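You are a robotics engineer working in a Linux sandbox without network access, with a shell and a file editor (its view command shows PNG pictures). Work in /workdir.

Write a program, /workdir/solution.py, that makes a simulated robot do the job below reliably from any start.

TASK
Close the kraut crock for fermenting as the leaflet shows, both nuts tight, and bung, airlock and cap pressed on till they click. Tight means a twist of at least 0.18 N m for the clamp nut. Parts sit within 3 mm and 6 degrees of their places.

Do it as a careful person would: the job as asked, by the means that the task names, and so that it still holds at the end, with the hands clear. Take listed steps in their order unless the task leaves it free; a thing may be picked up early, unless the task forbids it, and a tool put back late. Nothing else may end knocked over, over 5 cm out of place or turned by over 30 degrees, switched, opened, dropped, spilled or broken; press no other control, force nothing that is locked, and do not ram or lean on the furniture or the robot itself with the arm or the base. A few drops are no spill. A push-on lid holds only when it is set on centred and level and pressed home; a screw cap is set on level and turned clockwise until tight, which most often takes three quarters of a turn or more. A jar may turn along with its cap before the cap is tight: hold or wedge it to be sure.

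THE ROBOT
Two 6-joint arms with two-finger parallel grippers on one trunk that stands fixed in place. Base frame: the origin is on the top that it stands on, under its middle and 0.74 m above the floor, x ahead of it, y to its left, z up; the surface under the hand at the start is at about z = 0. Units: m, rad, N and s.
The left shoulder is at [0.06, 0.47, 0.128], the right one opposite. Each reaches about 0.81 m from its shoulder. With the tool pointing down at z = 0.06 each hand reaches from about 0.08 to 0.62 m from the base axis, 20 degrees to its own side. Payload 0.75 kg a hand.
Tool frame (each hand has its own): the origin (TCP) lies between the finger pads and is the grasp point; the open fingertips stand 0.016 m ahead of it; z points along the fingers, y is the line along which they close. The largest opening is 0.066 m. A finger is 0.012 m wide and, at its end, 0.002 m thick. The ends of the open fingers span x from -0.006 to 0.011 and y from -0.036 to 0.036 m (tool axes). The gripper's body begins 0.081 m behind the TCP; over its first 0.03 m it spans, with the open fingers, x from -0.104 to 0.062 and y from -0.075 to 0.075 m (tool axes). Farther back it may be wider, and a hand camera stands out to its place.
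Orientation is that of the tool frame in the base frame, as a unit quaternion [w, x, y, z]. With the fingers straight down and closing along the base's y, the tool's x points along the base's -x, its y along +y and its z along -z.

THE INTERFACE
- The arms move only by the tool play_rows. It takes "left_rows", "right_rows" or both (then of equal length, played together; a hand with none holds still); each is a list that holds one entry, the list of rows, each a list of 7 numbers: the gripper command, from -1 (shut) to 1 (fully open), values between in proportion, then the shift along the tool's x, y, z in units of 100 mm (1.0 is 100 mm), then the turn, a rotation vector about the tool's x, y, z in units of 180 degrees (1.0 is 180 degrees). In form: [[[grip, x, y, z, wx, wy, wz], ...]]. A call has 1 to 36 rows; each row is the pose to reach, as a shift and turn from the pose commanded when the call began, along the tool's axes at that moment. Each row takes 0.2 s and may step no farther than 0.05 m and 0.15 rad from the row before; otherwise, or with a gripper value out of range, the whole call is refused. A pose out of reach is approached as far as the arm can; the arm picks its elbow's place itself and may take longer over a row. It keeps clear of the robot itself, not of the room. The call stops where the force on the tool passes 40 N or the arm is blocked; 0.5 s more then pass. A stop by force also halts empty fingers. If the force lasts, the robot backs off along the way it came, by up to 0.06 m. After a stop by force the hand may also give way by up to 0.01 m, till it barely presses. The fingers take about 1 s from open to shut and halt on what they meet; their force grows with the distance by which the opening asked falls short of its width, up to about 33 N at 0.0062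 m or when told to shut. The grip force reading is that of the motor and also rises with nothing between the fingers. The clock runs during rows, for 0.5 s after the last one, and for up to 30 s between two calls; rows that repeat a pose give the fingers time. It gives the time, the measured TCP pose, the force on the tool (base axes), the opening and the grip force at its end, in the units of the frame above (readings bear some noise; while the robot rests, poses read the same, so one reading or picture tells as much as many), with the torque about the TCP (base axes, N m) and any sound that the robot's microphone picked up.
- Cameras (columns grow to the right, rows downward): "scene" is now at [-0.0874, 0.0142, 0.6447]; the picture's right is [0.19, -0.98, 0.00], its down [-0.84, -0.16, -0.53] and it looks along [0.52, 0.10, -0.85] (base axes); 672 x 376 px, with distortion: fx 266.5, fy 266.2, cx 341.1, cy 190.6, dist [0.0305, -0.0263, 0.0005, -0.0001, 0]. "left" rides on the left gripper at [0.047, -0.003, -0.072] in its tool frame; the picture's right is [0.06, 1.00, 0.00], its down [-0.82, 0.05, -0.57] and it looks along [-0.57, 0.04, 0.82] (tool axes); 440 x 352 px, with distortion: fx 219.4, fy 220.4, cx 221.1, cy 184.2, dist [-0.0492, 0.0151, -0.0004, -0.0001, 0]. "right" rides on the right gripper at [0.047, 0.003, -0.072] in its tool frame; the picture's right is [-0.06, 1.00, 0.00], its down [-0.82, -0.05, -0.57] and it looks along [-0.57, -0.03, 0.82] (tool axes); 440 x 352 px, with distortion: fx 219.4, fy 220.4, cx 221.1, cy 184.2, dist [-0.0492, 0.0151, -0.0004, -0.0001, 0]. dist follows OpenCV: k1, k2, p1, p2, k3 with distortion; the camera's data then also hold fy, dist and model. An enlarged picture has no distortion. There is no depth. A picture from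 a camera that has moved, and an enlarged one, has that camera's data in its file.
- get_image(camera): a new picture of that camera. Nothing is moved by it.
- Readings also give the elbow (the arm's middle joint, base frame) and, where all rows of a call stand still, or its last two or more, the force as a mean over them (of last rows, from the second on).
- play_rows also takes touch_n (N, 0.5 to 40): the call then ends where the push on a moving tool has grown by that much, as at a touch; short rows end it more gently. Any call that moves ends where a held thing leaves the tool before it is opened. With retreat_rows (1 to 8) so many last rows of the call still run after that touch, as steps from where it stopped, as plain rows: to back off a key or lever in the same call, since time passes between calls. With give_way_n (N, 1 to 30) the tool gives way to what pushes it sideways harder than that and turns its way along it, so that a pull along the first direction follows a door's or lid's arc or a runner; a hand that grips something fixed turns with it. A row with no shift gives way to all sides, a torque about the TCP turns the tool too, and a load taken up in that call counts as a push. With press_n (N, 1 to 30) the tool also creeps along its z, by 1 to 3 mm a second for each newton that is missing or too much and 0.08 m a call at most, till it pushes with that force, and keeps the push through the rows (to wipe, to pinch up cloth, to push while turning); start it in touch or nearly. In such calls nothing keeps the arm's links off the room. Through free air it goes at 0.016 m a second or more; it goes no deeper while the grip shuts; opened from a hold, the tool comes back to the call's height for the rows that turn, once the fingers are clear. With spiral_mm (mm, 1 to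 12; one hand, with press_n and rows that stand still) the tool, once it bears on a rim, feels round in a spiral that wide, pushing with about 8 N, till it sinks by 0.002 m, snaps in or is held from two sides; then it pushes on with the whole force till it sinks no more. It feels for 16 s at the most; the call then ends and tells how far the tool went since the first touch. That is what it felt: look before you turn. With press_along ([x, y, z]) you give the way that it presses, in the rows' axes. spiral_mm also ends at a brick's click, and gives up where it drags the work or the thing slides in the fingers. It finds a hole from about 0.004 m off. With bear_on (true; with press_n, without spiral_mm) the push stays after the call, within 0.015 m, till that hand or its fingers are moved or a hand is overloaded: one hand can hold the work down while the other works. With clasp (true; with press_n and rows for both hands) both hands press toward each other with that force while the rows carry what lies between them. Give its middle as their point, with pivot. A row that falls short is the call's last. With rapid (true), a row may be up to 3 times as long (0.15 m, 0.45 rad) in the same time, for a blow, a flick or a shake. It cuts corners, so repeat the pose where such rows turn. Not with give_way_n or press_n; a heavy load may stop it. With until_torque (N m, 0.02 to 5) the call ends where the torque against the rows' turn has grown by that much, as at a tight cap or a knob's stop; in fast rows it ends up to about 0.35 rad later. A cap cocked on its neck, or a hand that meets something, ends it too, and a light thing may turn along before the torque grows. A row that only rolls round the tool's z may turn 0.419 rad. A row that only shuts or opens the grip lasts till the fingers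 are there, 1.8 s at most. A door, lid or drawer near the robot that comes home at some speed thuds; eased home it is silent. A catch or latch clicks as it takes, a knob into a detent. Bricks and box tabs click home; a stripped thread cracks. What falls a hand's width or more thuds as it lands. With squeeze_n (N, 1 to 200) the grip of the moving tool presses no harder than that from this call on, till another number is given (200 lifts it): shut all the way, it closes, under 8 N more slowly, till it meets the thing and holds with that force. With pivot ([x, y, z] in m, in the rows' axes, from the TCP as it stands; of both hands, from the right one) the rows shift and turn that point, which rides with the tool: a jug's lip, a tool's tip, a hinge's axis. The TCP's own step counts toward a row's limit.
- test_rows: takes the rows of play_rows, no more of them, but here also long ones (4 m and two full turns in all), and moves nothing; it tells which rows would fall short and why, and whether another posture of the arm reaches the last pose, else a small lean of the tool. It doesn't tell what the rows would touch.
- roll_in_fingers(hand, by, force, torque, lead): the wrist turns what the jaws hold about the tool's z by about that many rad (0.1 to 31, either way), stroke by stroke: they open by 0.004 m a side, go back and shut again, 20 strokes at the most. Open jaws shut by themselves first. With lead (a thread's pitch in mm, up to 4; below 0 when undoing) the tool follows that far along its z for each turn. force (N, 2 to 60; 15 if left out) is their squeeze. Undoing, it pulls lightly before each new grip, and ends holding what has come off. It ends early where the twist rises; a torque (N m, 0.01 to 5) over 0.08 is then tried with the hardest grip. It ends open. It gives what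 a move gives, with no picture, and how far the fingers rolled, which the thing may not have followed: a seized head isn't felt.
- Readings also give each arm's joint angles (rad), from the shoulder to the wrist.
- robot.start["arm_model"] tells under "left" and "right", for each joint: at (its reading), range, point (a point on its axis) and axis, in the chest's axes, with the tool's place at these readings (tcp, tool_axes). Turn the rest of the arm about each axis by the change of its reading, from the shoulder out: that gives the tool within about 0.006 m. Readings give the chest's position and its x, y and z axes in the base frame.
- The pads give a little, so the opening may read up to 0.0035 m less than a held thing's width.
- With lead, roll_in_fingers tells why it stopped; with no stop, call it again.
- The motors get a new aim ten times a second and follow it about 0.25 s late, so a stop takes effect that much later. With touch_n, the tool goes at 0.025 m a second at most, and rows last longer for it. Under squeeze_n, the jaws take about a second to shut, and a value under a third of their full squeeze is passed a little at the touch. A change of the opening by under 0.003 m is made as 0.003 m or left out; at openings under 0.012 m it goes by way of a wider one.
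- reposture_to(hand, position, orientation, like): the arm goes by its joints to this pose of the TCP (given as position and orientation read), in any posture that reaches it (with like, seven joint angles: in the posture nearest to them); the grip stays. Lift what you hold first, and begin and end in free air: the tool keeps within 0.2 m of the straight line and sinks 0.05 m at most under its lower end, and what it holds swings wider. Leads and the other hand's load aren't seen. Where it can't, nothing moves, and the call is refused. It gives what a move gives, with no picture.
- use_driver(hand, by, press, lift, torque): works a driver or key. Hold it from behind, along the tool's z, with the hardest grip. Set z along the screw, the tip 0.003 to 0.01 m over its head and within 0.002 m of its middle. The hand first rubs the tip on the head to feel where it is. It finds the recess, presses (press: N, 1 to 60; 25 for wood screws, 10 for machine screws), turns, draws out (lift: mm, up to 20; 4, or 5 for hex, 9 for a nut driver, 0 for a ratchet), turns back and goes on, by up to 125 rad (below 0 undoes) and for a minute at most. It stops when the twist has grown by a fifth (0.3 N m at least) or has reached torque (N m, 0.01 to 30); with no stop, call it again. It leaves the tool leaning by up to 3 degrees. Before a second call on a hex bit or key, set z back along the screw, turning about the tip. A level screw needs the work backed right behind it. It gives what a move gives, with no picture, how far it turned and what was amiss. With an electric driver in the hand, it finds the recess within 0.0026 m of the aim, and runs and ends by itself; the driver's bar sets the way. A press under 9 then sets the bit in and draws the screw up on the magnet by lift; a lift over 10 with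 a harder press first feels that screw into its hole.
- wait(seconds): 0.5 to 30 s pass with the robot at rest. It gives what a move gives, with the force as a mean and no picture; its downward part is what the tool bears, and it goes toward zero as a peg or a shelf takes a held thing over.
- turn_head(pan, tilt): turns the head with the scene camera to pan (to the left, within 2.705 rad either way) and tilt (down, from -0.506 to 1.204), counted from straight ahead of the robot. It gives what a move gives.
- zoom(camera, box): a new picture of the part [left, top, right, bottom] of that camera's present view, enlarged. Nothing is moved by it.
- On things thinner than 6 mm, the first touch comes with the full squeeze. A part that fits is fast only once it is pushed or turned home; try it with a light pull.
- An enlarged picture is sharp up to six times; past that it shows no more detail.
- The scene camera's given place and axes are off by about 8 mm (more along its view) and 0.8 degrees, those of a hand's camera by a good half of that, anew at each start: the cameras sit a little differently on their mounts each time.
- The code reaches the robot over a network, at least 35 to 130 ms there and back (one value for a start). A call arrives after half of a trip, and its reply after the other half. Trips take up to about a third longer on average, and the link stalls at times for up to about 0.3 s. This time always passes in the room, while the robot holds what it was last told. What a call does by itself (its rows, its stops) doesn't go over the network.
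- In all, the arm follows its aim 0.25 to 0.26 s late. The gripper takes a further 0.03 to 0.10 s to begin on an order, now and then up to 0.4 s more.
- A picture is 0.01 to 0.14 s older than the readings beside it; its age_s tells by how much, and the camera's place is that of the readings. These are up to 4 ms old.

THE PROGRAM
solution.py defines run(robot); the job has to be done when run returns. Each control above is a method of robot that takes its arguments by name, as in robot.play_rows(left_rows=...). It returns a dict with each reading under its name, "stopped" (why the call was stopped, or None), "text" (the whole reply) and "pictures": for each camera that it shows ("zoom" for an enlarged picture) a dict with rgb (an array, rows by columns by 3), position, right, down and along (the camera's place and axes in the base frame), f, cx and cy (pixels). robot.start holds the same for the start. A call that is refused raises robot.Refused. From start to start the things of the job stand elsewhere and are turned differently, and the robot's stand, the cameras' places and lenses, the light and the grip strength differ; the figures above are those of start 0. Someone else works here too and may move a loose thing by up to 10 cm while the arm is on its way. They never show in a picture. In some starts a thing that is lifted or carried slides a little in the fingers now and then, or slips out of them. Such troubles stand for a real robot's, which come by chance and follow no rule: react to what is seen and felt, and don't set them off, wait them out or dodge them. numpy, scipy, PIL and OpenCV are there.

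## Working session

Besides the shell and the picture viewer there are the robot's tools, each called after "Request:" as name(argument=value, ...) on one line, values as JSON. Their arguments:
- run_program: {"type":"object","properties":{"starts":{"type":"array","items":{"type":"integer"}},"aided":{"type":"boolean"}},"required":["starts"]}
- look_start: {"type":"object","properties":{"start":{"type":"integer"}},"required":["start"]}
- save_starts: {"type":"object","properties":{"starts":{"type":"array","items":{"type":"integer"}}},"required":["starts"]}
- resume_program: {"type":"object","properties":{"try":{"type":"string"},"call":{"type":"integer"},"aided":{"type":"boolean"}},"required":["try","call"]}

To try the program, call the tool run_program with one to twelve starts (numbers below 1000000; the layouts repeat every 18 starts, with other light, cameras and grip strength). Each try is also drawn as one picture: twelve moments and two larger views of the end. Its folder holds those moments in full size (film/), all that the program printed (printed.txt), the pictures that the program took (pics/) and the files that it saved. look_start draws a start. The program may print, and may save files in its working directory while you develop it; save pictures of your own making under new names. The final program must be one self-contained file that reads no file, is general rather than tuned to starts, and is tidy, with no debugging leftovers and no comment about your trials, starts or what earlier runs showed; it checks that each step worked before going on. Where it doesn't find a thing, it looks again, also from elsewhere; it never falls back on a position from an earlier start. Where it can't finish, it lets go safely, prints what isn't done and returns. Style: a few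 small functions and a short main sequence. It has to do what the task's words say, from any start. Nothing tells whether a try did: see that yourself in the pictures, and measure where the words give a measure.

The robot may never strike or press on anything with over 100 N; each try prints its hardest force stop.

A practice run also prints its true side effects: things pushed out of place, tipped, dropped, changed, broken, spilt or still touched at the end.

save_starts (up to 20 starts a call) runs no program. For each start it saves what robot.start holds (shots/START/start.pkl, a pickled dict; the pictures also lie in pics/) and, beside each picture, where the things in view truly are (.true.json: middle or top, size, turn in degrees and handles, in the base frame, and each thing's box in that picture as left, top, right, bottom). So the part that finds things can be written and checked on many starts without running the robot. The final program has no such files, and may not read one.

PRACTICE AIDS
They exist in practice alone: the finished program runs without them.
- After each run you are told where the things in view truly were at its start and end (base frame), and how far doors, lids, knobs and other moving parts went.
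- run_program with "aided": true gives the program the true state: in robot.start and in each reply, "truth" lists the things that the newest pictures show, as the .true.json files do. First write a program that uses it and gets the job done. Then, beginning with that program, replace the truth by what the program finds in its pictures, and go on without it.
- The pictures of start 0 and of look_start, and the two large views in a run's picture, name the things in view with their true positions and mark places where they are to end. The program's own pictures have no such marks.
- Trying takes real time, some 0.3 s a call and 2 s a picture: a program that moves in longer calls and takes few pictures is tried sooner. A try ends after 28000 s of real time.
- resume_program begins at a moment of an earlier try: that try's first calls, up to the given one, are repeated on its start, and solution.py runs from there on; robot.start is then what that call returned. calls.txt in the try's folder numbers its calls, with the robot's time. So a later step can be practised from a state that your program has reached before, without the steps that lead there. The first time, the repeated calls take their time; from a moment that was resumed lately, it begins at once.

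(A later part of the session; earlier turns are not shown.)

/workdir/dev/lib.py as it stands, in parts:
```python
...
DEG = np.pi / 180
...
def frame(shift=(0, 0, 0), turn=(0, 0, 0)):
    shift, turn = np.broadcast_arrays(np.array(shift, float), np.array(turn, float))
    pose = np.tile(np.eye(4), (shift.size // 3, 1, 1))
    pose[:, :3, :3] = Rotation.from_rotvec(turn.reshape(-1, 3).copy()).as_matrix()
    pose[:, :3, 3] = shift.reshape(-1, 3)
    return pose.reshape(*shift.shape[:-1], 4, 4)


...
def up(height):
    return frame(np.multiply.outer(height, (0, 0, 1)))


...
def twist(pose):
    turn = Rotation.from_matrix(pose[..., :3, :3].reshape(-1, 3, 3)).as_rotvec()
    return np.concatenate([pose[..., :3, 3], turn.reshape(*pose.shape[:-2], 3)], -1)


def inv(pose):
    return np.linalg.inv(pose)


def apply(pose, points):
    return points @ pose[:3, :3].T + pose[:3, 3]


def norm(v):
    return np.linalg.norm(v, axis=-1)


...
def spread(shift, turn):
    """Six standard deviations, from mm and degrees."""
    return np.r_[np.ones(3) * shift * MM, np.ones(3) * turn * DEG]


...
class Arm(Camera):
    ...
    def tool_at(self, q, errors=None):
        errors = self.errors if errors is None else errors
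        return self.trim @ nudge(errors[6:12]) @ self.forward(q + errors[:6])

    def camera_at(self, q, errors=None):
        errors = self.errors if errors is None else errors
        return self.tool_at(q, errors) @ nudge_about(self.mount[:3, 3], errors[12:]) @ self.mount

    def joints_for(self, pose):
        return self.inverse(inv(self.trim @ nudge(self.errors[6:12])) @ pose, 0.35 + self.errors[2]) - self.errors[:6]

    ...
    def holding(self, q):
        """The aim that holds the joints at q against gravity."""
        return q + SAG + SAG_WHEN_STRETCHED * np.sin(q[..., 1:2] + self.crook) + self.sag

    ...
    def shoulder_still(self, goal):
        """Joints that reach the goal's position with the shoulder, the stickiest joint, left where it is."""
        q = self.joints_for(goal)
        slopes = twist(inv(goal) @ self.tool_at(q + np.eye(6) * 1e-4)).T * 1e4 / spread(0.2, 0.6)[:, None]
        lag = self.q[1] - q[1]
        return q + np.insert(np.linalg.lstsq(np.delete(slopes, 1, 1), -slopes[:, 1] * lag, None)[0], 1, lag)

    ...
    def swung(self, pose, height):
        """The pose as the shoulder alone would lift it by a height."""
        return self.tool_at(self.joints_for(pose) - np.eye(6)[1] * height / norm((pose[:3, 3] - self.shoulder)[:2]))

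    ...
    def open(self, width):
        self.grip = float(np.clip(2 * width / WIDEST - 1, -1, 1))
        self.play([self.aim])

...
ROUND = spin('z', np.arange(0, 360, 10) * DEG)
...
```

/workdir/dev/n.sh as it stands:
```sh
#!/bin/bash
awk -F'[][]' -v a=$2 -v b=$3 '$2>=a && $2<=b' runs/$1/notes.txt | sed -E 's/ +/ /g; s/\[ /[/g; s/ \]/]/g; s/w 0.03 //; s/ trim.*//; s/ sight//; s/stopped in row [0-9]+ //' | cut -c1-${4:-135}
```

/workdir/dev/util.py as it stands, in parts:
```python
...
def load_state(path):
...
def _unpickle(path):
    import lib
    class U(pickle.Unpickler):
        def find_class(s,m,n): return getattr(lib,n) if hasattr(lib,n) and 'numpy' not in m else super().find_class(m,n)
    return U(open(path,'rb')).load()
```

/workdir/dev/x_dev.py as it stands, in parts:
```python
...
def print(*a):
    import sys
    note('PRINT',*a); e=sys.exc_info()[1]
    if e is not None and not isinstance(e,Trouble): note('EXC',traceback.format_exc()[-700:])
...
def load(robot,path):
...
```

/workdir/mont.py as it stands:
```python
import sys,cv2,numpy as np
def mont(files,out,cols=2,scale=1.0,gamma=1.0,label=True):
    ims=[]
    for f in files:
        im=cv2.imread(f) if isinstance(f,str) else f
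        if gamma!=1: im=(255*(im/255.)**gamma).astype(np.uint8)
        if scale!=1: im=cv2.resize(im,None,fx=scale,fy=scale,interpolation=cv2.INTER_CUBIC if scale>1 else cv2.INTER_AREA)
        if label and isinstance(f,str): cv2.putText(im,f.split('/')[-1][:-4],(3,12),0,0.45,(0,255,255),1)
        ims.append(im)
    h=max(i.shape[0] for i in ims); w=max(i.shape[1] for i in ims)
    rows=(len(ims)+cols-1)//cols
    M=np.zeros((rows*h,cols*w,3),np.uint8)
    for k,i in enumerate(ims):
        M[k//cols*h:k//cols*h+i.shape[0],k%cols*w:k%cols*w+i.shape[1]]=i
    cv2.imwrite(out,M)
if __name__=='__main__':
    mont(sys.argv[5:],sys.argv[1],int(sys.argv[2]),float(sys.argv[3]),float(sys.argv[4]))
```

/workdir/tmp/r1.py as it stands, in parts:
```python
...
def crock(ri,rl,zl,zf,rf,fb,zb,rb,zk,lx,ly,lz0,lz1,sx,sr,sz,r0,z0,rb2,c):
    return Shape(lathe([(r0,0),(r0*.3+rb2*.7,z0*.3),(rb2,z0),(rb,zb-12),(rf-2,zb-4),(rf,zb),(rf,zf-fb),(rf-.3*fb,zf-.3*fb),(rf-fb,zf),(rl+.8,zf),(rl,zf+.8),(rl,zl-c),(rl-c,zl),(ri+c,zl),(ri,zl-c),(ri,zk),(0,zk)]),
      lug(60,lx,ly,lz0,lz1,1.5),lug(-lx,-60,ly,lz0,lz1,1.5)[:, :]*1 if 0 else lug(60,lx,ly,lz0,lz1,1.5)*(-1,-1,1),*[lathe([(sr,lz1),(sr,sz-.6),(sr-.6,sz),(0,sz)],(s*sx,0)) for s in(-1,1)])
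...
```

```bash
cd /workdir && cat > tmp/s3.py <<'E'
import sys; sys.path.insert(0,'dev')
from util import *
np.set_printoptions(precision=3,suppress=True,linewidth=200)
B=load_state('runs/038_start41/state_seal.pkl')
a=B.arms[1]; print(a.crook,a.upper,a.fore,a.hand,a.errors, B.crock.pose)
for q3 in (0.6,0.8,0.99,1.0,1.1):
    q=np.array([.836,.59,q3,-.14,1.46,-2.29]); print(a.joints_for(a.tool_at(q))-q, (a.swung(a.tool_at(q),.003)-a.tool_at(q))[:3,3]*1e3)
E
python3 tmp/s3.py; cat dev/util.py | head -60
```

```text
0.19590594548561183 0.3059007682239454 0.30000203332644265 0.19970926368098205 [-0.006 -0.005  0.006  0.005  0.006  0.053  0.006  0.002  0.    -0.001  0.     0.008  0.002  0.004 -0.002  0.001  0.    -0.001] [[ 0.883 -0.469 -0.     0.452]
 [ 0.469  0.883  0.    -0.027]
 [ 0.    -0.     1.     0.   ]
 [ 0.     0.     0.     1.   ]]
[ 0. -0.  0. -0.  0.  0.] [-0.546 -0.556  2.95 ]
[ 0.  0. -0.  0.  0.  0.] [-0.31  -0.297  2.949]
[ 0. -0.  0. -0. -0.  0.] [-0.091 -0.055  2.946]
[ 0. -0.  0. -0. -0.  0.] [-0.079 -0.043  2.946]
[ 0.  0.  0. -0.  0.  0.] [0.037 0.085 2.944]
import sys,glob,pickle,time; sys.path[:0]=['/workdir','/workdir/dev']
from lib import *
from mont import mont
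np.set_printoptions(suppress=True,linewidth=200)
def true_pose(t):
    n=t['name'].split()[-1]; c=t['centre']; T=frame([c[0],c[1],0],[0,0,np.radians(t['yaw'])])
    if n=='stone': T=T@frame([0,-.0295,0])
    if n=='cup': T=T@frame([0,0,.0163],[0,np.pi/2,0])@frame([0,0,-.0295])
    return n,T
def overlay(pic,bodies,scale=1,gamma=.7):
    im=cv2.resize((255*(pic.rgb[...,::-1]/255.)**gamma).astype(np.uint8),None,fx=scale,fy=scale,interpolation=cv2.INTER_CUBIC)
    D=pic.depths(bodies)
    for sh,T in bodies:
        for u,v in (pic.pixels(T,sh.points[pic.visible(sh,T,D)])[0]+.5)*scale-.5: cv2.circle(im,(int(round(u*8)),int(round(v*8))),5,(0,255,0),-1,cv2.LINE_AA,3)
    return im
def data(): return {int(f.split('start')[1].split('/')[0]):pickle.load(open(f,'rb')) for f in sorted(glob.glob('/workdir/runs/012_*/data.pkl'))}
def repic(d):
    if 'jpg' in d: d=dict(d,rgb=cv2.imdecode(d['jpg'],1),screen=cv2.imdecode(d['png'],-1)/2000)
    p=Picture(dict(rgb=d['rgb'],f=d['f'],cx=d['centre'][0],cy=d['centre'][1]),d['pose']); p.screen=d['screen'].astype(np.float32); return p
LAY=pickle.load(open('/workdir/tmp/layouts.pkl','rb'))
class Fake: start=pickle.load(open('/workdir/shots/0/start.pkl','rb'))
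def load_state(path):
    st=pickle.load(open(path,'rb')) if 0 else __import__('util')._unpickle(path)
    class R: start=st['start']
    arms=[Arm(R,s,[]) for s in('left','right')]; b=Bench(None,arms)
    for p,d in zip(b.parts,st['parts']): p.__dict__.update(d)
    for a,d in zip(arms,st['arms']):
        a.__dict__.update({k:v for k,v in d.items() if k not in('low','high')})
        if a.load is not None: a.load=b.parts[a.load]
    return b
def _unpickle(path):
    import lib
    class U(pickle.Unpickler):
        def find_class(s,m,n): return getattr(lib,n) if hasattr(lib,n) and 'numpy' not in m else super().find_class(m,n)
    return U(open(path,'rb')).load()
```

```bash
cd /workdir && cat > tmp/s4.py <<'E'
import sys; sys.path.insert(0,'dev')
from util import *
np.set_printoptions(precision=1,suppress=True,linewidth=200)
run,a,b=sys.argv[1],int(sys.argv[2]),int(sys.argv[3])
B=load_state(f'runs/{run}/state_ready.pkl'); d=pickle.load(open(f'runs/{run}/log.pkl','rb')); mv=[m for m in d['moves'] if 'side' in m]
L=[e for e in d['log'] if e['tag']=='sight' and a<=e['call']<=b][1::2]
for e,nx in zip(L,[x['call'] for x in L[1:]]+[b]):
    prev=[m for m in mv if m['call']<e['call']][-1]; after=[m for m in mv if e['call']<m['call']<nx and m['rows']==15]
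    if not after: continue
    arm=[x for x in B.arms if x.side==prev['side']][0]; arm.trim=np.eye(4); arm.trim=after[0]['tool']@inv(arm.tool_at(after[0]['q']))
    ih=inv(arm.tool_at(prev['q']))@e['poses'][0]; C=e['poses'][1]
    print(e['call'],'seen',(inv(C)@e['poses'][0])[:3,3]*1e3,'ih',twist(ih)/spread(1,1))
    for m in after:
        arm.sag=m['sag']; qt=m['q']+m['aim']-arm.holding(m['q'])
        print('   ',m['call'],'target',(inv(C)@arm.tool_at(qt)@ih)[:3,3]*1e3,'got',(inv(C)@m['tool']@ih)[:3,3]*1e3, 'tilt',(inv(C)@arm.tool_at(qt)@ih)[:2,2]/DEG)
E
python3 tmp/s4.py 038_start41 1190 1265
```

```text
1194 seen [ -2.4  -0.4 127.7] ih [  0.2 -61.6  19.1 175.1  31.   14.5]
    1195 target [ -0.5  -1.5 122.9] got [  0.    0.  121.8] tilt [-0.7 -0.4]
    1196 target [ -0.5  -1.5 123. ] got [ -0.8  -0.8 125.1] tilt [-0.3 -0.3]
    1197 target [ -0.5  -1.5 123. ] got [ -0.6  -1.4 123.4] tilt [-0.3 -0.3]
1199 seen [  0.   -1.7 122. ] ih [  0.7 -61.3  20.5 174.4  29.9  12.5]
    1200 target [  0.   -2.  122.1] got [  0.5  -2.4 118.9] tilt [-0.9  1.2]
    1201 target [  0.   -2.  122.1] got [  0.5  -1.7 126.6] tilt [-0.6  1.3]
    1202 target [  0.   -2.  122.1] got [ -0.7  -2.1 121.6] tilt [-0.6  1.3]
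    1203 target [  0.   -2.  122.1] got [  0.2  -2.3 122.7] tilt [-0.6  1.3]
    1204 target [  0.   -2.  122.1] got [  0.8  -1.6 122. ] tilt [-0.6  1.3]
1212 seen [ -0.4  -2.1 129.1] ih [   1.3  -61.3   15.9 -177.   -29.1  -14.2]
    1214 target [  0.   -1.9 125.6] got [ -0.6  -1.7 123.2] tilt [-0.5 -0.3]
    1215 target [  0.   -1.9 125.6] got [  0.4  -0.6 126.6] tilt [-0.6 -0.3]
    1216 target [  0.   -1.9 125.6] got [ -0.3  -3.  126.5] tilt [-0.6 -0.3]
    1217 target [  0.   -1.9 125.5] got [ -0.6  -2.1 122.7] tilt [-0.7 -0.3]
    1218 target [  0.   -1.9 125.6] got [ -0.2  -1.4 125.3] tilt [-0.6 -0.3]
1220 seen [ -0.7  -1.  123.3] ih [  0.4 -61.4  17.8 176.4  28.1  14.6]
    1221 target [ -0.4  -1.4 123.2] got [ -0.4  -0.6 120.4] tilt [-0.3 -0.1]
    1222 target [ -0.4  -1.4 123.3] got [ -0.5  -0.4 126.4] tilt [-0. -0.]
    1223 target [ -0.4  -1.4 123.3] got [ -0.7  -1.  123.4] tilt [ 0. -0.]
    1224 target [ -0.4  -1.4 123.3] got [ -0.8  -1.9 123. ] tilt [-0.1 -0. ]
    1225 target [ -0.4  -1.4 123.3] got [ -0.1  -1.5 122.7] tilt [-0.1 -0. ]
1227 seen [ -0.6  -2.  122.6] ih [  0.2 -60.8  17.9 176.   28.1  14.3]
    1228 target [ -0.9  -1.9 123.6] got [ -0.7  -2.  121.2] tilt [-0.2 -0.1]
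    1229 target [ -0.9  -1.9 123.7] got [ -0.6  -2.5 129. ] tilt [ 0.2 -0. ]
    1230 target [ -0.9  -1.9 123.7] got [ -1.2  -1.3 120.6] tilt [ 0.1 -0. ]
    1231 target [ -0.9  -1.9 123.7] got [ -1.1  -2.1 124.5] tilt [ 0.1 -0. ]
    1232 target [ -0.9  -1.9 123.6] got [ -1.1  -2.2 124.2] tilt [ 0.  -0.1]
1242 seen [  0.   -2.9 131.4] ih [  0.3 -61.5  16.8 177.3  27.7  14.1]
    1244 target [ -0.7  -1.3 123.5] got [  0.2  -0.9 124.2] tilt [-0.5  0.2]
    1245 target [ -0.7  -1.3 123.5] got [ -0.4  -0.7 123. ] tilt [-0.5  0.2]
    1246 target [ -0.7  -1.3 123.5] got [ -1.   -1.  122.2] tilt [-0.6  0.2]
    1247 target [ -0.7  -1.3 123.5] got [ -0.5  -1.3 124.9] tilt [-0.6  0.2]
    1248 target [ -0.7  -1.3 123.5] got [ -0.7  -2.3 125.3] tilt [-0.5  0.2]
1250 seen [ -1.1  -2.5 126.1] ih [   0.3  -61.4   15.9 -176.7  -27.8  -14.9]
    1251 target [ -0.8  -1.3 125.3] got [ -0.8  -2.  123.1] tilt [-0.7 -1.1]
    1252 target [ -0.8  -1.3 125.4] got [ -1.8  -1.4 126.8] tilt [-0.4 -1. ]
    1253 target [ -0.8  -1.3 125.4] got [ -0.3  -0.9 127.6] tilt [-0.5 -1. ]
    1254 target [ -0.8  -1.3 125.4] got [ -0.7  -1.7 125.5] tilt [-0.5 -1. ]
    1255 target [ -0.8  -1.3 125.4] got [ -1.1  -1.7 122.4] tilt [-0.5 -1. ]
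1257 seen [ -0.5  -1.7 120.6] ih [  0.2 -61.6  17.7 177.   27.6  13.8]
    1258 target [ -0.6  -1.2 123.4] got [ -0.5  -0.8 119.4] tilt [-0.8 -0.4]
    1259 target [ -0.6  -1.2 123.4] got [ -0.9  -0.6 125.6] tilt [-0.5 -0.3]
    1260 target [ -0.6  -1.2 123.4] got [ -0.4  -1.1 125.7] tilt [-0.5 -0.3]
    1261 target [ -0.6  -1.2 123.4] got [ -0.5  -1.3 122.9] tilt [-0.5 -0.3]
```

```bash
cd /workdir && cat >> tmp/s4.py <<'E'
    arm.q=prev['q']; S=C@up(.115); tw=ROUND[np.argmin([norm(twist(inv(S@t)@e['poses'][0])[3:]) for t in ROUND])]
    g0=up(.005)@S@tw@inv(ih); g=arm.swung(g0,.003); pt=ih[:3,3]
    q=arm.shoulder_still(g); aim=frame(apply(g,pt)-apply(arm.tool_at(q),pt))@g; q2=arm.shoulder_still(aim)
    print('    offline',[(inv(C)@T@ih)[:3,3]*1e3 for T in (g0,g,arm.tool_at(q),arm.tool_at(q2))], 'yaw to twin',twist(inv(S@tw)@e['poses'][0])[3:]/DEG)
E
python3 tmp/s4.py 038_start41 1190 1230; grep -n "sight seal" runs/038_start18/notes.txt runs/038_start20/notes.txt runs/038_start28/notes.txt runs/038_start47/notes.txt| cut -c1-170
```

```text
1194 seen [ -2.4  -0.4 127.7] ih [  0.2 -61.6  19.1 175.1  31.   14.5]
    1195 target [ -0.5  -1.5 122.9] got [  0.    0.  121.8] tilt [-0.7 -0.4]
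    1196 target [ -0.5  -1.5 123. ] got [ -0.8  -0.8 125.1] tilt [-0.3 -0.3]
    1197 target [ -0.5  -1.5 123. ] got [ -0.6  -1.4 123.4] tilt [-0.3 -0.3]
    offline [array([  0.,  -0., 120.]), array([  0. ,   0. , 123.2]), array([  0.1,   0.1, 123.5]), array([  0. ,   0. , 123.2])] yaw to twin [ 0.1  0.2 -0.1]
1199 seen [  0.   -1.7 122. ] ih [  0.7 -61.3  20.5 174.4  29.9  12.5]
    1200 target [  0.   -2.  122.1] got [  0.5  -2.4 118.9] tilt [-0.9  1.2]
    1201 target [  0.   -2.  122.1] got [  0.5  -1.7 126.6] tilt [-0.6  1.3]
    1202 target [  0.   -2.  122.1] got [ -0.7  -2.1 121.6] tilt [-0.6  1.3]
    1203 target [  0.   -2.  122.1] got [  0.2  -2.3 122.7] tilt [-0.6  1.3]
    1204 target [  0.   -2.  122.1] got [  0.8  -1.6 122. ] tilt [-0.6  1.3]
    offline [array([  0.,  -0., 120.]), array([  0. ,   0. , 123.2]), array([  0. ,  -0. , 123.1]), array([  0. ,   0. , 123.2])] yaw to twin [-0.4 -1.4  0.6]
1212 seen [ -0.4  -2.1 129.1] ih [   1.3  -61.3   15.9 -177.   -29.1  -14.2]
    1214 target [  0.   -1.9 125.6] got [ -0.6  -1.7 123.2] tilt [-0.5 -0.3]
    1215 target [  0.   -1.9 125.6] got [  0.4  -0.6 126.6] tilt [-0.6 -0.3]
    1216 target [  0.   -1.9 125.6] got [ -0.3  -3.  126.5] tilt [-0.6 -0.3]
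    1217 target [  0.   -1.9 125.5] got [ -0.6  -2.1 122.7] tilt [-0.7 -0.3]
    1218 target [  0.   -1.9 125.6] got [ -0.2  -1.4 125.3] tilt [-0.6 -0.3]
    offline [array([  0.,  -0., 120.]), array([  0. ,   0. , 123.2]), array([  0.1,   0.2, 124. ]), array([  0. ,   0. , 123.2])] yaw to twin [1.1 0.4 1. ]
1220 seen [ -0.7  -1.  123.3] ih [  0.4 -61.4  17.8 176.4  28.1  14.6]
    1221 target [ -0.4  -1.4 123.2] got [ -0.4  -0.6 120.4] tilt [-0.3 -0.1]
    1222 target [ -0.4  -1.4 123.3] got [ -0.5  -0.4 126.4] tilt [-0. -0.]
    1223 target [ -0.4  -1.4 123.3] got [ -0.7  -1.  123.4] tilt [ 0. -0.]
    1224 target [ -0.4  -1.4 123.3] got [ -0.8  -1.9 123. ] tilt [-0.1 -0. ]
    1225 target [ -0.4  -1.4 123.3] got [ -0.1  -1.5 122.7] tilt [-0.1 -0. ]
    offline [array([  0.,  -0., 120.]), array([  0. ,   0. , 123.2]), array([ -0. ,  -0. , 123.1]), array([  0. ,   0. , 123.2])] yaw to twin [-0.1 -0.   0.4]
1227 seen [ -0.6  -2.  122.6] ih [  0.2 -60.8  17.9 176.   28.1  14.3]
    1228 target [ -0.9  -1.9 123.6] got [ -0.7  -2.  121.2] tilt [-0.2 -0.1]
    1229 target [ -0.9  -1.9 123.7] got [ -0.6  -2.5 129. ] tilt [ 0.2 -0. ]
    offline [array([  0.,  -0., 120.]), array([  0. ,   0. , 123.2]), array([  0. ,  -0. , 123.1]), array([  0. ,   0. , 123.2])] yaw to twin [-0.2 -0.2  0.6]
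runs/038_start18/notes.txt:29:[291]  sight seal l 0.67 0.8 own 0.96/0.95 [ -0.1   0.1 136.8] true [ -1.   -0.3 137. ] 0 mis [ 0.2 17.9  0.6] trim [-0.7  0.  -0.3]
runs/038_start18/notes.txt:30:[293]  sight seal l 0.67 0.81 own 0.96/0.97 [  0.    0.7 135.9] true [ -0.3   1.  136. ] 0 mis [ 0.7 17.   0.7] trim [-0.9  0.  -0.4]
runs/038_start18/notes.txt:31:[304]  sight seal l 0.68 0.8 own 0.93/0.94 [  0.1   0.3 123.2] true [  0.   0. 123.] 0 mis [0.3 4.2 0.2] trim [-0.4 -0.2 -0.5]
runs/038_start18/notes.txt:32:[311]  sight seal l 0.71 0.8 own 0.74/0.79 [  0.5   0.4 119.1] true [  1.    0.3 119. ] 0 mis [0.6 0.2 0.4] trim [-0.4  0.1 -0.8]
runs/038_start20/notes.txt:37:[383]  sight seal l 0.61 0.87 own 0.88/1.00 [ -0.8  -0.  138. ] true [ -1.   0. 138.] 0 mis [ 0.8 19.   0.9] trim [-0.4 -0.1 -0.4]
runs/038_start20/notes.txt:38:[386]  sight seal l 0.61 0.89 own 0.77/1.00 [ -0.6   0.5 133.6] true [ -1.   0. 134.] 1 mis [ 0.8 14.6  0.9] trim [-0.5 -0.3 -0.6]
runs/038_start20/notes.txt:39:[391]  sight seal l 0.66 0.87 own 0.90/0.94 [ -0.7   0.5 121.6] true [ -1.   0. 122.] 1 mis [0.8 2.6 0.3] trim [-0.9 -0.5 -0.5]
runs/038_start20/notes.txt:40:[397]  sight seal l 0.67 0.83 own 0.76/0.90 [ -0.5   0.6 119.1] true [ -1.   0. 119.] 0 mis [0.8 0.2 0.5] trim [-0.9 -0.2 -0.4]
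runs/038_start28/notes.txt:48:[487]  sight seal l 0.61 0.79 own 0.78/1.00 [ -1.    1.2 133.9] true [ -1.5   1.3 134. ] 0 mis [ 1.6 15.   0.8] trim [-0.6  0.1 -1. ]
runs/038_start28/notes.txt:49:[489]  sight seal l 0.53 0.8 own 0.67/0.99 [ -0.5   1.3 134.3] true [ -1.5   1.3 134. ] 0 mis [ 1.4 15.3  0.7] trim [-0.4 -0.1 -1.3]
runs/038_start28/notes.txt:50:[495]  sight seal l 0.53 0.82 own 0.64/0.98 [  1.3   0.6 122.6] true [  0.   0. 122.] 1 mis [1.4 3.7 0.1] trim [-0.6 -0.5 -1.8]
runs/038_start28/notes.txt:51:[498]  sight seal l 0.53 0.8 own 0.75/0.97 [  2.2   0.8 131.2] true [  2.1   0.9 132. ] 1 mis [ 2.3 12.2  0.4] trim [-0.2  0.1 -2. ]
runs/038_start28/notes.txt:52:[500]  sight seal l 0.56 0.8 own 0.87/0.97 [  1.8   0.5 132.6] true [  1.4   0.1 133. ] 1 mis [ 1.8 13.6  0.3] trim [-0.3 -0.1 -2.3]
runs/038_start28/notes.txt:53:[507]  sight seal l 0.56 0.8 own 0.88/0.96 [  0.1   0.2 126.2] true [  0.   0. 127.] 1 mis [0.2 7.3 0.8] trim [-0.5 -0.1 -2.5]
runs/038_start28/notes.txt:54:[512]  sight seal l 0.56 0.78 own 0.83/0.95 [  0.3   0.2 122. ] true [  0.   0. 123.] 1 mis [0.3 3.1 0.5] trim [-0.4 -0.3 -2.5]
runs/038_start28/notes.txt:55:[518]  sight seal l 0.65 0.73 own 0.79/0.87 [  0.6   0.8 118.8] true [  0.   0. 119.] 0 mis [ 1.  -0.1  0.6] trim [-0.4 -0.4 -2.3]
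runs/038_start47/notes.txt:33:[347]  sight seal l 0.58 0.87 own 0.68/1.00 [ -3.   -0.1 134.9] true [ -3.    0.2 135. ] 0 mis [ 3.  15.9  1. ] trim [-0.9  0.1 -0.9]
runs/038_start47/notes.txt:34:[351]  sight seal l 0.64 0.86 own 0.88/1.00 [  0.2   0.3 132.7] true [  0.   0. 133.] 1 mis [ 0.4 13.7  0.4] trim [-1.2  0.  -1.5]
runs/038_start47/notes.txt:35:[359]  sight seal l 0.72 0.83 own 0.92/0.96 [ -0.3  -0.2 122. ] true [ -0.1  -1.  122. ] 1 mis [0.4 3.1 0.1] trim [-0.9 -0.2 -1.5]
runs/038_start47/notes.txt:36:[365]  sight seal l 0.77 0.82 own 0.84/0.86 [  0.3  -0.2 119.2] true [  0.9  -1.1 119. ] 0 mis [0.4 0.2 0.5] trim [-0.5 -0.  -1.8]
```

```bash
cd /workdir && cat > tmp/s5.py <<'E'
import sys; sys.path.insert(0,'dev')
from util import *
np.set_printoptions(precision=1,suppress=True,linewidth=200)
run,a,b=sys.argv[1],int(sys.argv[2]),int(sys.argv[3])
B=load_state(f'runs/{run}/state_ready.pkl'); d=pickle.load(open(f'runs/{run}/log.pkl','rb')); mv=[m for m in d['moves'] if 'side' in m]
L=[e for e in d['log'] if e['tag']=='sight' and a<=e['call']<=b][0::2]
last=0
for e in L:
    prev=[m for m in mv if m['call']<e['call']][-1]
    if prev['call']<last: continue
    last=e['call']
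    arm=[x for x in B.arms if x.side==prev['side']][0]; arm.trim=np.eye(4); arm.trim=prev['tool']@inv(arm.tool_at(prev['q']))
    cam=arm.camera_at(prev['q']); tool=e['pic']['pose']@inv(cam)@prev['tool']
    print(e['call'],e['kinds'][0],prev['side'],prev['rows'],'tool moved',(tool-prev['tool'])[:3,3]*1e3,'dq',(arm.joints_for(tool)-prev['q'])*1e3)
E
python3 tmp/s5.py 038_start41 1190 1300;  python3 tmp/s5.py 038_start18 0 400
```

```text
1191 seal right 16 tool moved [ 0.3 -1.9  0. ] dq [-3.6 -5.3  8.7  2.  -4.  -2.6]
1194 seal right 2 tool moved [ 0.2 -2.   0. ] dq [-4.2 -6.7 11.2  3.6 -5.9 -3.3]
1199 seal right 15 tool moved [ 0.1 -1.9  0.2] dq [-3.6 -6.7 10.7  2.8 -5.6 -4.4]
1207 seal right 4 tool moved [ 0.2 -2.   0. ] dq [-4.2 -6.1  9.9  3.9 -4.3 -3.5]
1210 seal right 3 tool moved [ 0.4 -2.   0.2] dq [-3.6 -5.2  8.1  1.4 -2.9 -4.3]
1220 seal right 15 tool moved [ 0.3 -2.2 -0.1] dq [-3.4 -6.7 11.6  0.6 -5.6 -3. ]
1227 seal right 15 tool moved [ 0.  -2.1  0.2] dq [-3.3 -6.4 10.1  1.8 -3.6 -3. ]
1236 seal right 4 tool moved [-0.2 -1.9  0.1] dq [-3.2 -6.5 10.8  2.7 -4.  -1.2]
1239 seal right 3 tool moved [ 0.  -2.1  0.2] dq [-3.9 -6.6 10.5  3.2 -3.9 -4.2]
1242 seal right 2 tool moved [ 0.1 -2.1  0.2] dq [-3.6 -8.3 13.5  2.2 -7.1 -3.3]
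1250 seal right 15 tool moved [ 0.1 -2.   0.4] dq [-3.3 -6.4  9.5  1.9 -3.5 -2.6]
1257 seal right 15 tool moved [-0.  -2.1  0.2] dq [-3.8 -6.7 10.8  3.3 -4.4 -3.7]
1264 seal right 4 tool moved [ 0.1 -2.   0.1] dq [-3.  -7.7 12.7  0.9 -6.5 -2. ]
1267 seal right 3 tool moved [ 0.3 -1.9  0.4] dq [-3.9 -6.9 10.4  2.8 -5.4 -3.2]
1270 seal right 2 tool moved [ 0.4 -2.1  0.2] dq [-3.6 -7.4 12.1  1.  -6.9 -2.1]
1278 seal right 15 tool moved [ 0.2 -2.   0.4] dq [-3.7 -5.6  8.1  2.4 -2.5 -5.1]
1285 seal right 15 tool moved [ 0.1 -2.1 -0.1] dq [-3.3 -6.7 11.8  1.6 -5.2 -2.1]
1293 seal right 4 tool moved [ 0.2 -2.  -0. ] dq [-3.4 -6.4 11.2  1.5 -5.4 -1.7]
92 grid left 19 tool moved [-0.4  0.5  0. ] dq [-0.3 -1.   1.4  0.4  1.2 -1.7]
95 grid left 15 tool moved [-0.4  0.4 -0.2] dq [-0.4 -1.1  2.2  0.1 -0.1  0.1]
102 grid left 4 tool moved [-0.5  0.1 -0.3] dq [-0.   0.3  0.8 -1.5  0.8  0.9]
105 grid left 8 tool moved [-0.6  0.1  0.1] dq [-1.4 -0.7  0.8  0.6  1.1 -1.7]
121 grid left 1 tool moved [-0.4  0.4  0. ] dq [-0.2 -0.3  0.4 -0.4  2.3 -1.3]
147 stone left 47 tool moved [-0.1  0.5  0. ] dq [ 1.  -3.7  5.2 -0.7 -4.3  0.5]
150 stone left 2 tool moved [ 0.1  0.5 -0.1] dq [ 0.8 -2.9  4.4  0.5 -3.9  0.3]
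161 stone left 4 tool moved [ 0.2  0.5 -0.3] dq [ 1.  -1.6  3.3  0.  -2.7  0.5]
164 stone left 7 tool moved [ 0.1  0.6 -0.4] dq [ 0.6 -2.8  5.2  0.8 -4.8  1. ]
181 stone left 1 tool moved [-0.1  0.6 -0.1] dq [-0.1 -2.3  3.4  1.4 -1.9 -0.7]
208 stone left 37 tool moved [-0.5  0.1  0.2] dq [-0.7 -0.9  0.6 -0.3  1.1 -1.3]
217 stone left 15 tool moved [-0.4  0.5  0. ] dq [-0.3 -1.3  1.9  0.7  0.7 -1.3]
222 stone left 4 tool moved [-0.3  0.4 -0.1] dq [ 0.6 -1.2  2.1 -1.2 -0.3 -0.3]
225 stone left 8 tool moved [-0.5  0.3 -0.1] dq [-0.9 -0.8  1.7  1.2  0.5 -1.7]
237 stone left 1 tool moved [-0.6  0.4 -0.1] dq [-0.4 -0.4  0.8 -0.4  2.4 -0.2]
251 stone left 1 tool moved [-0.2  0.4  0.1] dq [ 0.5 -0.3  0.2 -0.7  1.7 -1. ]
265 stone left 1 tool moved [-0.5  0.2  0. ] dq [-0.  -1.8  2.6 -1.3 -1.2 -1.8]
291 seal left 31 tool moved [-0.2  0.5  0.1] dq [ 0.3 -0.6  0.7  0.3  1.5 -0.4]
304 seal left 4 tool moved [-0.4  0.5  0.1] dq [ 0.  -1.8  2.3  0.4  0.2 -1.6]
311 seal left 1 tool moved [-0.7  0.5  0.2] dq [-0.8 -3.2  3.8  0.7 -0.7 -2.3]
367 lid left 20 tool moved [-0.4  0.4 -0.2] dq [-0.8 -0.5  0.6  1.7  1.9 -3.5]
370 lid left 2 tool moved [-0.4  0.4 -0.1] dq [-0.8 -1.5  2.   1.6 -0.1 -1.7]
381 lid left 4 tool moved [-0.9  0.8  0.2] dq [-1.3 -3.7  3.9  1.7  0.1 -4.3]
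384 lid left 3 tool moved [-0.7  0.5 -0.1] dq [-0.6 -2.   2.5  0.1  0.5 -2.4]
387 lid left 3 tool moved [-0.5  0.6 -0.1] dq [-0.2 -1.6  2.1 -0.   1.  -1.2]
396 lid left 4 tool moved [-0.6  0.5 -0. ] dq [ 0.  -2.1  2.7 -1.  -0.2  0.9]
```

```bash
cd /workdir && cat > tmp/s6.py <<'E'
import sys; sys.path.insert(0,'dev')
from util import *
np.set_printoptions(precision=1,suppress=True,linewidth=200)
for s in (18,20,28,47,48,33,39,40,41,27,67,35):
    run=f'038_start{s}'
    B=load_state(f'runs/{run}/state_ready.pkl'); d=pickle.load(open(f'runs/{run}/log.pkl','rb')); mv=[m for m in d['moves'] if 'side' in m]
    L=[e for e in d['log'] if e['tag']=='sight'][0::2]; last=0; out={'left':[],'right':[]}
    for e in L:
        prev=[m for m in mv if m['call']<e['call']][-1]
        if prev['call']<last: continue
        last=e['call']
        arm=[x for x in B.arms if x.side==prev['side']][0]; arm.trim=np.eye(4); arm.trim=prev['tool']@inv(arm.tool_at(prev['q']))
        cam=arm.camera_at(prev['q']); tool=e['pic']['pose']@inv(cam)@prev['tool']
        out[arm.side].append(twist(inv(prev['tool'])@tool)/spread(1,1))
    for a in B.arms:
        o=np.array(out[a.side]); print(s,a.side[0],'mount',a.mount[:3,3]*1e3,len(o),*( (np.median(o,0),'sd',o.std(0)[:3].round(2)) if len(o) else ()))
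st=pickle.load(open('runs/038_start41/state_ready.pkl','rb')) if 0 else __import__('util')._unpickle('runs/038_start41/state_ready.pkl')
s=st['start']; print({k:v for k,v in s.items() if k.startswith('right')}); print({k:v for k,v in s['pictures']['right'].items() if k!='rgb'})
E
python3 tmp/s6.py
```

```text
18 l mount [ 47.4  -2.5 -70.3] 91 [ 0.3 -0.1  0.  -0.   0.1 -0. ] sd [0.3 0.2 0.2]
18 r mount [ 48.2   2.9 -71.7] 5 [-0.8 -0.6  0.1  0.  -0.  -0.1] sd [0.2 0.1 0.1]
20 l mount [ 47.7  -2.6 -70.1] 84 [ 0.2 -0.3 -0.4  0.1 -0.1 -0.1] sd [0.5 0.4 0.2]
20 r mount [ 48.2   2.5 -71.9] 53 [-0.4  1.   0.  -0.1  0.   0.1] sd [0.4 0.8 0.2]
28 l mount [ 47.4  -2.4 -70.6] 129 [ 0.4 -0.2 -0.   0.   0.   0. ] sd [0.3 0.2 0.2]
28 r mount [ 48.4   3.1 -71.9] 0
47 l mount [ 47.2  -3.2 -70.7] 113 [-0.   0.1  0.1  0.1 -0.  -0. ] sd [0.3 0.2 0.2]
47 r mount [ 46.9   3.5 -71.8] 4 [ 0.2 -1.4  0.4 -0.1 -0.1  0.1] sd [0.1 0.2 0.1]
48 l mount [ 47.8  -2.6 -70.5] 113 [ 0.2 -0.3 -0.2  0.1  0.   0.1] sd [0.4 0.3 0.2]
48 r mount [ 47.9   2.4 -71.8] 0
33 l mount [ 47.3  -3.2 -70.6] 48 [-0.   0.2  0.1 -0.  -0.   0. ] sd [0.2 0.4 0.1]
33 r mount [ 47.1   3.5 -71.7] 93 [ 0.9 -0.8  0.  -0.1  0.   0. ] sd [0.8 0.3 0.2]
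39 l mount [ 47.5  -3.3 -70.6] 33 [0.3 0.5 0.3 0.2 0.2 0. ] sd [0.3 0.3 0.2]
39 r mount [ 46.7   3.  -71.5] 0
40 l mount [ 47.9  -3.4 -70.5] 117 [-0.1  0.2 -0.1  0.   0.1  0.1] sd [0.3 0.2 0.2]
40 r mount [ 46.6   2.2 -71.8] 18 [ 1.   0.4 -0.1  0.  -0.   0. ] sd [0.2 0.5 0.2]
41 l mount [ 47.9  -3.3 -70.4] 67 [ 0.7 -0.  -0.6  0.  -0.  -0. ] sd [0.6 0.4 0.2]
41 r mount [ 47.5   1.7 -71.8] 222 [ 0.   2.  -0.1  0.1 -0.1  0. ] sd [0.5 0.6 0.2]
27 l mount [ 48.2  -3.1 -70.5] 74 [-0.5  0.  -0.  -0.  -0.  -0. ] sd [0.4 0.4 0.3]
27 r mount [ 47.6   1.8 -71.6] 0
67 l mount [ 47.1  -3.3 -70.8] 69 [ 0.2  0.2  0.2  0.1 -0.   0. ] sd [0.3 0.2 0.2]
67 r mount [ 47.    3.6 -71.8] 41 [-0.3 -1.1 -0.  -0.  -0.2 -0. ] sd [0.2 0.2 0.2]
35 l mount [ 46.9  -2.9 -70.7] 51 [ 0.2  0.3  0.2  0.1 -0.1  0.1] sd [0.3 0.4 0.1]
35 r mount [ 47.3   3.8 -71.6] 48 [-0.5 -0.8 -0.1 -0.  -0.   0. ] sd [0.6 0.4 0.3]
{'right_position': [0.3684, -0.3224, 0.2564], 'right_orientation': [-0.004, 0.0, 1.0, -0.003], 'right_force': [1.2, 0.2, 0.0], 'right_moment': [0.03, 0.02, -0.02], 'right_grip_width': 0.0661, 'right_grasp_force': 0.0, 'right_joint angles': [0.447, -0.049, 0.0, 1.534, 0.0, 1.665, 0.445], 'right_elbow': [0.1001, -0.4512, 0.4309]}
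{'position': array([ 0.3, -0.3,  0.3]), 'right': array([ 0.1,  1. , -0. ]), 'down': array([ 0.8, -0. ,  0.6]), 'along': array([ 0.6, -0. , -0.8]), 'f': 219.4, 'cx': 221.1, 'cy': 184.2, 'fy': 220.4, 'dist': array([-0.,  0., -0., -0.,  0.]), 'model': 'radial', 'age_s': 0.046}
```

```bash
cd /workdir && dev/n.sh 038_start39 100 620 150; cat dev/refit.py
```

```text
[100] picked grid left cost 1.3 lean 10 w 12.5 [-0.7 1. 1.5 -0.3 -0.1 -0.]
[104] grid l 0.8 0.82 own 0.93/0.87 [0.1 -2. 168.3] true [-0.7 -2.1 168.] 1 mis [2. 74.7 1.4]
[107] grid l 0.77 0.8 own 0.93/0.92 [1. -0.2 148.8] true [0. 0. 148.] 1 mis [1. 55.2 0.8]
[117] grid l 0.77 0.82 own 0.93/0.95 [-0.9 -2. 132.6] true [-1.7 -2.2 132.] 1 mis [2.2 39. 0.9]
[120] grid l 0.71 0.78 own 0.90/0.96 [-0.6 -1.2 103.5] true [-0.9 -1.1 104.] 0 mis [1.3 9.9 0.2]
[136] grid l 0.68 0.78 own 0.96/0.95 [-1.1 -1.5 94.1] true [-1.9 -1.2 94.] 0 mis [1.8 0.5 0.1]
[136] == saved grid 377 s cpu 53
[160] picked stone left cost 1.1 lean 10 w 14.9 [0.2 0.2 -3.1 1. 0.2 -0.3]
[165] stone l 0.76 0.79 own 0.83/0.82 [2.1 28.6 146.4] true [1.6 28.4 146.] 1 mis [2.3 52.8 3.]
[169] stone l 0.74 0.76 own 0.94/0.79 [-0. 31. 144.] true [-0.8 31.1 144.] 1 mis [1.4 50.4 0.8]
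[176] stone l 0.71 0.8 own 0.97/0.94 [-1.4 29.8 127.7] true [-1.7 30. 128.] 2 mis [1.4 34.1 1.3]
[179] stone l 0.57 0.75 own 0.88/0.80 [-0.7 29.8 97.6] true [-0.6 29.1 98.] 1 mis [0.8 4.1 0.4]
[194] stone l 0.66 0.8 own 0.88/0.91 [-0.6 29.5 93.7] true [-0.7 30.1 94.] 0 mis [0.6 0.1 0.4]
[194] == saved stone1 478 s cpu 68
[220] picked stone left cost 4.9 lean 30 w 14.9 [0.8 0.1 -3.3 0. -0.3 -0.4]
[250] picked stone left cost 2.0 lean 11 w 14.9 [0.1 0.3 -3.2 -0.2 -0. 0.4]
[255] stone l 0.66 0.79 own 0.68/0.62 [-0.9 -29.2 150.5] true [-1.6 -28.4 150.] 1 mis [1. 57. 1.]
[258] stone l 0.67 0.78 own 0.55/0.69 [0.5 -28.1 141.3] true [-0.7 -27.3 141.] 0 mis [1.5 47.8 0.4]
[267] stone l 0.73 0.82 own 0.69/0.87 [-1.3 -29.4 127.8] true [-2.4 -29.5 127.] 0 mis [1.3 34.3 1.1]
[270] stone l 0.62 0.8 own 0.81/0.81 [-1.7 -30.4 107.5] true [-2.3 -30.5 107.] 0 mis [1.9 14. 0.6]
[287] stone l 0.67 0.8 own 0.75/0.92 [-0.1 -33.5 94.4] true [0.1 -33.2 94.] 0 mis [3.9 0.8 1.]
[287] PRINT trying again: the stone does not sit right
[306] stone l 0.62 0.81 own 0.76/0.96 [0.2 -32.9 95.] true [0.1 -33.2 94.] 0 mis [3.3 1.4 0.4]
[323] picked stone left cost 2.7 lean 11 w 14.9 [-0.1 0.6 -0.2 -0.4 -0.3 0.]
[327] stone l 0.65 0.79 own 0.62/0.65 [-0.5 -27.5 146.2] true [-1.7 -27.4 146.] 1 mis [2.1 52.6 0.8]
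[330] stone l 0.69 0.81 own 0.62/0.66 [-2.1 -30.3 142.1] true [-3.4 -29.6 142.] 0 mis [2.2 48.6 0.7]
[337] stone l 0.62 0.83 own 0.47/1.00 [0.8 -29. 137.7] true [-0.6 -28.3 138.] 1 mis [0.9 44.2 4.8]
[345] stone l 0.69 0.83 own 0.59/0.92 [-0.4 -30.5 138.5] true [-1.4 -29.4 139.] 6 mis [1. 44.9 1.7]
[354] stone l 0.62 0.81 own 0.64/0.91 [-1. -30.1 130.2] true [-2.4 -29.5 130.] 5 mis [1.2 36.6 0.4]
[357] stone l 0.55 0.8 own 0.76/0.76 [-2. -30.4 109.] true [-3.4 -29.6 108.] 6 mis [2.1 15.4 7.4]
[364] stone l 0.59 0.81 own 0.56/0.87 [-0.3 -30.4 103.2] true [-2.3 -30.5 103.] 0 mis [1. 9.6 1.]
[378] stone l 0.64 0.81 own 0.58/0.93 [-3.4 -31.9 94.4] true [-3.2 -31.6 94.] 0 mis [4.2 0.8 0.7]
[378] PRINT trying again: the stone does not sit right
[396] stone l 0.67 0.81 own 0.44/0.96 [-3.3 -31.7 94.7] true [-3.2 -31.6 94.] 0 mis [4. 1.2 0.9]
[413] STOP (left hand): the held thing left the tool
[414] PRINT trying again: the arm was held up: (left hand): the held thing left the tool; the commanded pose is now the measured one
[435] stone l 0.69 0.66 own 0.41/0.44 [0.1 -24.6 93.2] true [-4. -32.7 94.] 0 mis [4.9 -0.3 0.7]
[451] picked stone left cost 2.5 lean 8 w 10.6 [-0.5 -1.2 -3.3 0. -0.1 -0.3]
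[455] failed stone [6. 78. 4. 0. 6. 203. 12. 15.] [92. 309. 44. 1. 72. 264. 56. 37.]
[455] PRINT trying again: the stone is not seen at the crock
[487] PRINT trying again: the stone is not where it was
[514] picked stone left cost 3.0 lean 21 w 14.9 [0.2 -0.5 -2.2 -0.9 0.2 0.9]
[518] stone l 0.61 0.69 own 0.73/0.70 [0.3 -27.2 149.5] true [0.3 -27.2 149.] 0 mis [2.3 56. 0.6]
[521] stone l 0.6 0.67 own 0.83/0.74 [-0.6 -28.4 143.] true [-0.6 -28.3 142.] 1 mis [1.3 49.4 0.6]
[529] stone l 0.63 0.7 own 0.83/0.73 [-1.6 -30.5 128.5] true [-1.3 -30.4 128.] 0 mis [1.9 34.9 0.8]
[532] stone l 0.58 0.71 own 0.62/0.53 [-1.3 -30.5 107.2] true [-1.3 -30.4 106.] 1 mis [1.7 13.6 0.3]
[544] stone l 0.68 0.72 own 0.96/0.54 [-1.6 -29.8 93.1] true [-1.4 -29.4 91.] 0 mis [1.6 -0.5 0.9]
[544] == saved stone2 1125 s cpu 157
[560] stone l 0.45 0.69 own 0.26/0.66 [0.1 24. 91.8] true [-1.4 -29.4 91.] 0 mis [5.5 -1.8 1.3]
[571] PRINT trying again: missed the stone
[595] PRINT trying again: missed the stone
[619] PRINT trying again: missed the stone
import sys; sys.path.insert(0,'/workdir/dev')
from util import *
import re
def sights(run,kind,held=None,limit=99):
    for f in sorted(glob.glob(f'/workdir/runs/{run}_start*/log.pkl')):
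        d=pickle.load(open(f,'rb')); L=[e for e in d['log'] if e['tag']=='sight' and e['kinds'][0]==kind]; mv=[m for m in d['moves'] if 'side' in m]; calls=np.array([m['call'] for m in mv]); n=0
        for a,b in zip(L[::2],L[1::2]):
            m=mv[np.searchsorted(calls,a['call'])-1]; w=m['reply'][m['side']+'_grip_width']*1e3; h=w<HANDLES[kind].width+2
            if held is not None and h!=held or not b['truth']: continue
            c=[t for t in b['truth'] if t['name']=='kraut crock']; mid=apply(b['poses'][0],SHAPES[kind].middle)
            p=sorted([t for t in b['truth'] if t['name'].endswith(kind)],key=lambda t:norm(t['centre']-mid))
            if not c or not p or n>=limit: continue
            C=frame((*c[0]['centre'][:2],0),(0,0,c[0]['yaw']*DEG)); K=b['poses'][1]
            if C[:2,0]@K[:2,0]<0: C=C@spin('z',np.pi)
            n+=1; yield dict(id=f.split('start')[1].split('/')[0]+':%d'%a['call'],near=a,far=b,true=apply(K@inv(C),np.array(p[0]['centre'])),tilt=p[0]['tilt'],tool=m['tool'])
def refit(s,shape,both=True):
    pics=[repic(s[k]['pic']) for k in('near','far')]; far=s['far']; P=far['poses']; view=s['near']['poses'][1]@inv(P[1]); top=apply(P[1],np.array([0,0,.13])); mid=apply(P[0],shape.middle)
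    def scene(x):
        x=x.reshape(-1,6); bodies=[(shape,nudge_about(mid,x[1])@P[0])]+[(SHAPES[k],p) for k,p in zip(far['kinds'][1:],P[1:])]; V=nudge_about(top,x[0])@view
        return [[(a,V@p) for a,p in bodies],bodies][:1+both]
    r=fit(pics[:1+both],scene,np.r_[spread([2,2,.7],[.4,.4,1]),spread(4,2)],(8,5,3,2,2)); n=len(P)
    pose=nudge_about(mid,r.x[6:])@P[0]; eye=(inv(view)@pics[0].pose)[:3,3]
    e=(apply(pose,shape.middle)-s['true'])*1e3
    return dict(e=e,depth=e@unit(s['true']-eye),q=(r.quality([0]),r.quality([n]) if both else 0),tilt=tilt(pose)/DEG)
```

```bash
cd /workdir && python3 - <<'E'
import sys; sys.path.insert(0,'dev')
from util import *
d=pickle.load(open('runs/038_start41/log.pkl','rb'))
n=0
for m in d['moves']:
    if 'out of reach' in m['reply']['text'] or 'body' in m['reply']['text']:
        n+=1
        if n<3: print(m['call'],m['reply']['text'],m['reply'].keys(),m['aim'].round(2),m['q'].round(2),m['tool'][:3,3].round(3))
print(n)
for f in glob.glob('runs/038_start*/log.pkl'):
    d=pickle.load(open(f,'rb')); print(f,[m['call'] for m in d['moves'] if 'out of reach' in m['reply']['text']][:20])
E
tail -30 runs/038_start41/notes.txt | cut -c1-220
```

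```text
3371 clock: 6430.3
left_position: [0.2982, 0.4713, 0.2525]
left_orientation: [0.006, 0.0, 1.0, 0.003]
left_force: [0.7, -0.7, -0.6]
left_moment: [0.0, 0.03, 0.02]
left_grip_width: 0.0508
left_grasp_force: 0.1
left_joint angles: [-0.002, -0.403, 0.0, 1.892, -0.005, 1.642, -0.002]
left_elbow: [-0.0028, 0.47, 0.4269]
right_position: [0.1442, -0.2974, 0.0336]
right_orientation: [-0.116, 0.887, -0.385, -0.225]
right_force: [3.8, -1.3, 8.7]
right_moment: [-0.11, 0.3, 0.19]
right_grip_width: 0.0539
right_grasp_force: 0.0
right_joint angles: [0.585, -0.269, 0.0, 2.691, 0.674, 0.899, -2.215]
right_elbow: [0.0411, -0.482, 0.4329]
right hand out of reach, approached as far as the arm can: row 3 (row 3: the arm would meet the robot's body; short by 0.009 m and 0.0 rad)
right joints allow a turn about the tool's z of: [2.269, 0.0]
chest position: [0.0001, -0.0001, 0.1277]
chest axes: [[1.0, 0.0, 0.0], [0.0, 1.0, 0.0], [0.0, 0.0, 1.0]]
head pan, tilt: [0.0, 0.998] dict_keys(['stopped', 'text', 'clock', 'left_position', 'left_orientation', 'left_force', 'left_moment', 'left_grip_width', 'left_grasp_force', 'left_joint angles', 'left_elbow', 'right_position', 'right_orientation', 'right_force', 'right_moment', 'right_grip_width', 'right_grasp_force', 'right_joint angles', 'right_elbow', 'right hand out of reach, approached as far as the arm can', "right joints allow a turn about the tool's z of", 'chest position', 'chest axes', 'head pan, tilt', 'truth']) [ 0.59 -0.23  2.7   0.71  0.86 -2.27] [ 0.59 -0.27  2.69  0.67  0.9  -2.21] [ 0.151 -0.295  0.035]
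3372 clock: 6431.4
left_position: [0.2982, 0.4713, 0.2525]
left_orientation: [0.006, 0.0, 1.0, 0.003]
left_force: [0.5, 0.1, -0.5]
left_moment: [0.02, 0.0, -0.02]
left_grip_width: 0.0508
left_grasp_force: 0.1
left_joint angles: [-0.002, -0.403, 0.0, 1.892, -0.005, 1.642, -0.002]
left_elbow: [-0.0028, 0.47, 0.4269]
right_position: [0.144, -0.2975, 0.0334]
right_orientation: [-0.116, 0.887, -0.385, -0.225]
right_force: [2.1, -0.1, 7.5]
right_moment: [-0.04, 0.33, 0.21]
right_grip_width: 0.0539
right_grasp_force: 0.0
right_joint angles: [0.585, -0.269, 0.0, 2.691, 0.674, 0.899, -2.215]
right_elbow: [0.0411, -0.482, 0.4329]
right hand out of reach, approached as far as the arm can: row 2 (row 2: the arm would meet the robot's body; short by 0.006 m and 0.0 rad)
right joints allow a turn about the tool's z of: [2.269, 0.0]
chest position: [0.0001, -0.0001, 0.1277]
chest axes: [[1.0, 0.0, 0.0], [0.0, 1.0, 0.0], [0.0, 0.0, 1.0]]
head pan, tilt: [0.0, 0.998] dict_keys(['stopped', 'text', 'clock', 'left_position', 'left_orientation', 'left_force', 'left_moment', 'left_grip_width', 'left_grasp_force', 'left_joint angles', 'left_elbow', 'right_position', 'right_orientation', 'right_force', 'right_moment', 'right_grip_width', 'right_grasp_force', 'right_joint angles', 'right_elbow', 'right hand out of reach, approached as far as the arm can', "right joints allow a turn about the tool's z of", 'chest position', 'chest axes', 'head pan, tilt', 'truth']) [ 0.58 -0.2   2.72  0.74  0.82 -2.31] [ 0.59 -0.27  2.69  0.67  0.9  -2.21] [ 0.151 -0.295  0.034]
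75
runs/038_start67/log.pkl []
runs/038_start20/log.pkl []
runs/038_start41/log.pkl [3371, 3372, 3377, 3380, 3400, 3401, 3405, 3406, 3407, 3408, 3409, 3429, 3430, 3434, 3435, 3436, 3455, 3456, 3460, 3461]
runs/038_start48/log.pkl []
runs/038_start27/log.pkl []
runs/038_start33/log.pkl []
runs/038_start28/log.pkl []
runs/038_start18/log.pkl []
runs/038_start35/log.pkl []
runs/038_start40/log.pkl []
runs/038_start47/log.pkl []
runs/038_start39/log.pkl []
           ~~~~~~~~~~~~^^
Refused: it found no way there; nothing moved

[3517] PRINT trying again: it found no way there; nothing moved
[3517] EXC ation=np.roll(Rotation.from_matrix(pose[:3, :3]).as_quat(), 1).tolist(),
                                      ^^^^^^^^^^^^^^^^^^^^^^^^^^^^^^^^^^^^^^^^^^^^^^^^^^^^^^^^^^^^^^^^^^^^^^^^^^^^^^
                                      like=list(self.reply[self.side + '_joint angles'])))
                                      ^^^^^^^^^^^^^^^^^^^^^^^^^^^^^^^^^^^^^^^^^^^^^^^^^^^
  File "solution.py", line 1825, in g
    CALLS[0]+=1; r=f(**k)
                   ~^^^^^
           ~~~~~~~~~~~~^^
Refused: it found no way there; nothing moved

[3545] PRINT trying again: missed the cap
[3574] PRINT trying again: missed the cap
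[3603] PRINT trying again: missed the cap
[3632] PRINT trying again: missed the cap
[3661] PRINT trying again: missed the cap
[3690] PRINT trying again: missed the cap
[3690] EXC (Trouble('too many tries'), ['attempt'])
[3690] == saved exc 5051 s cpu 819
```

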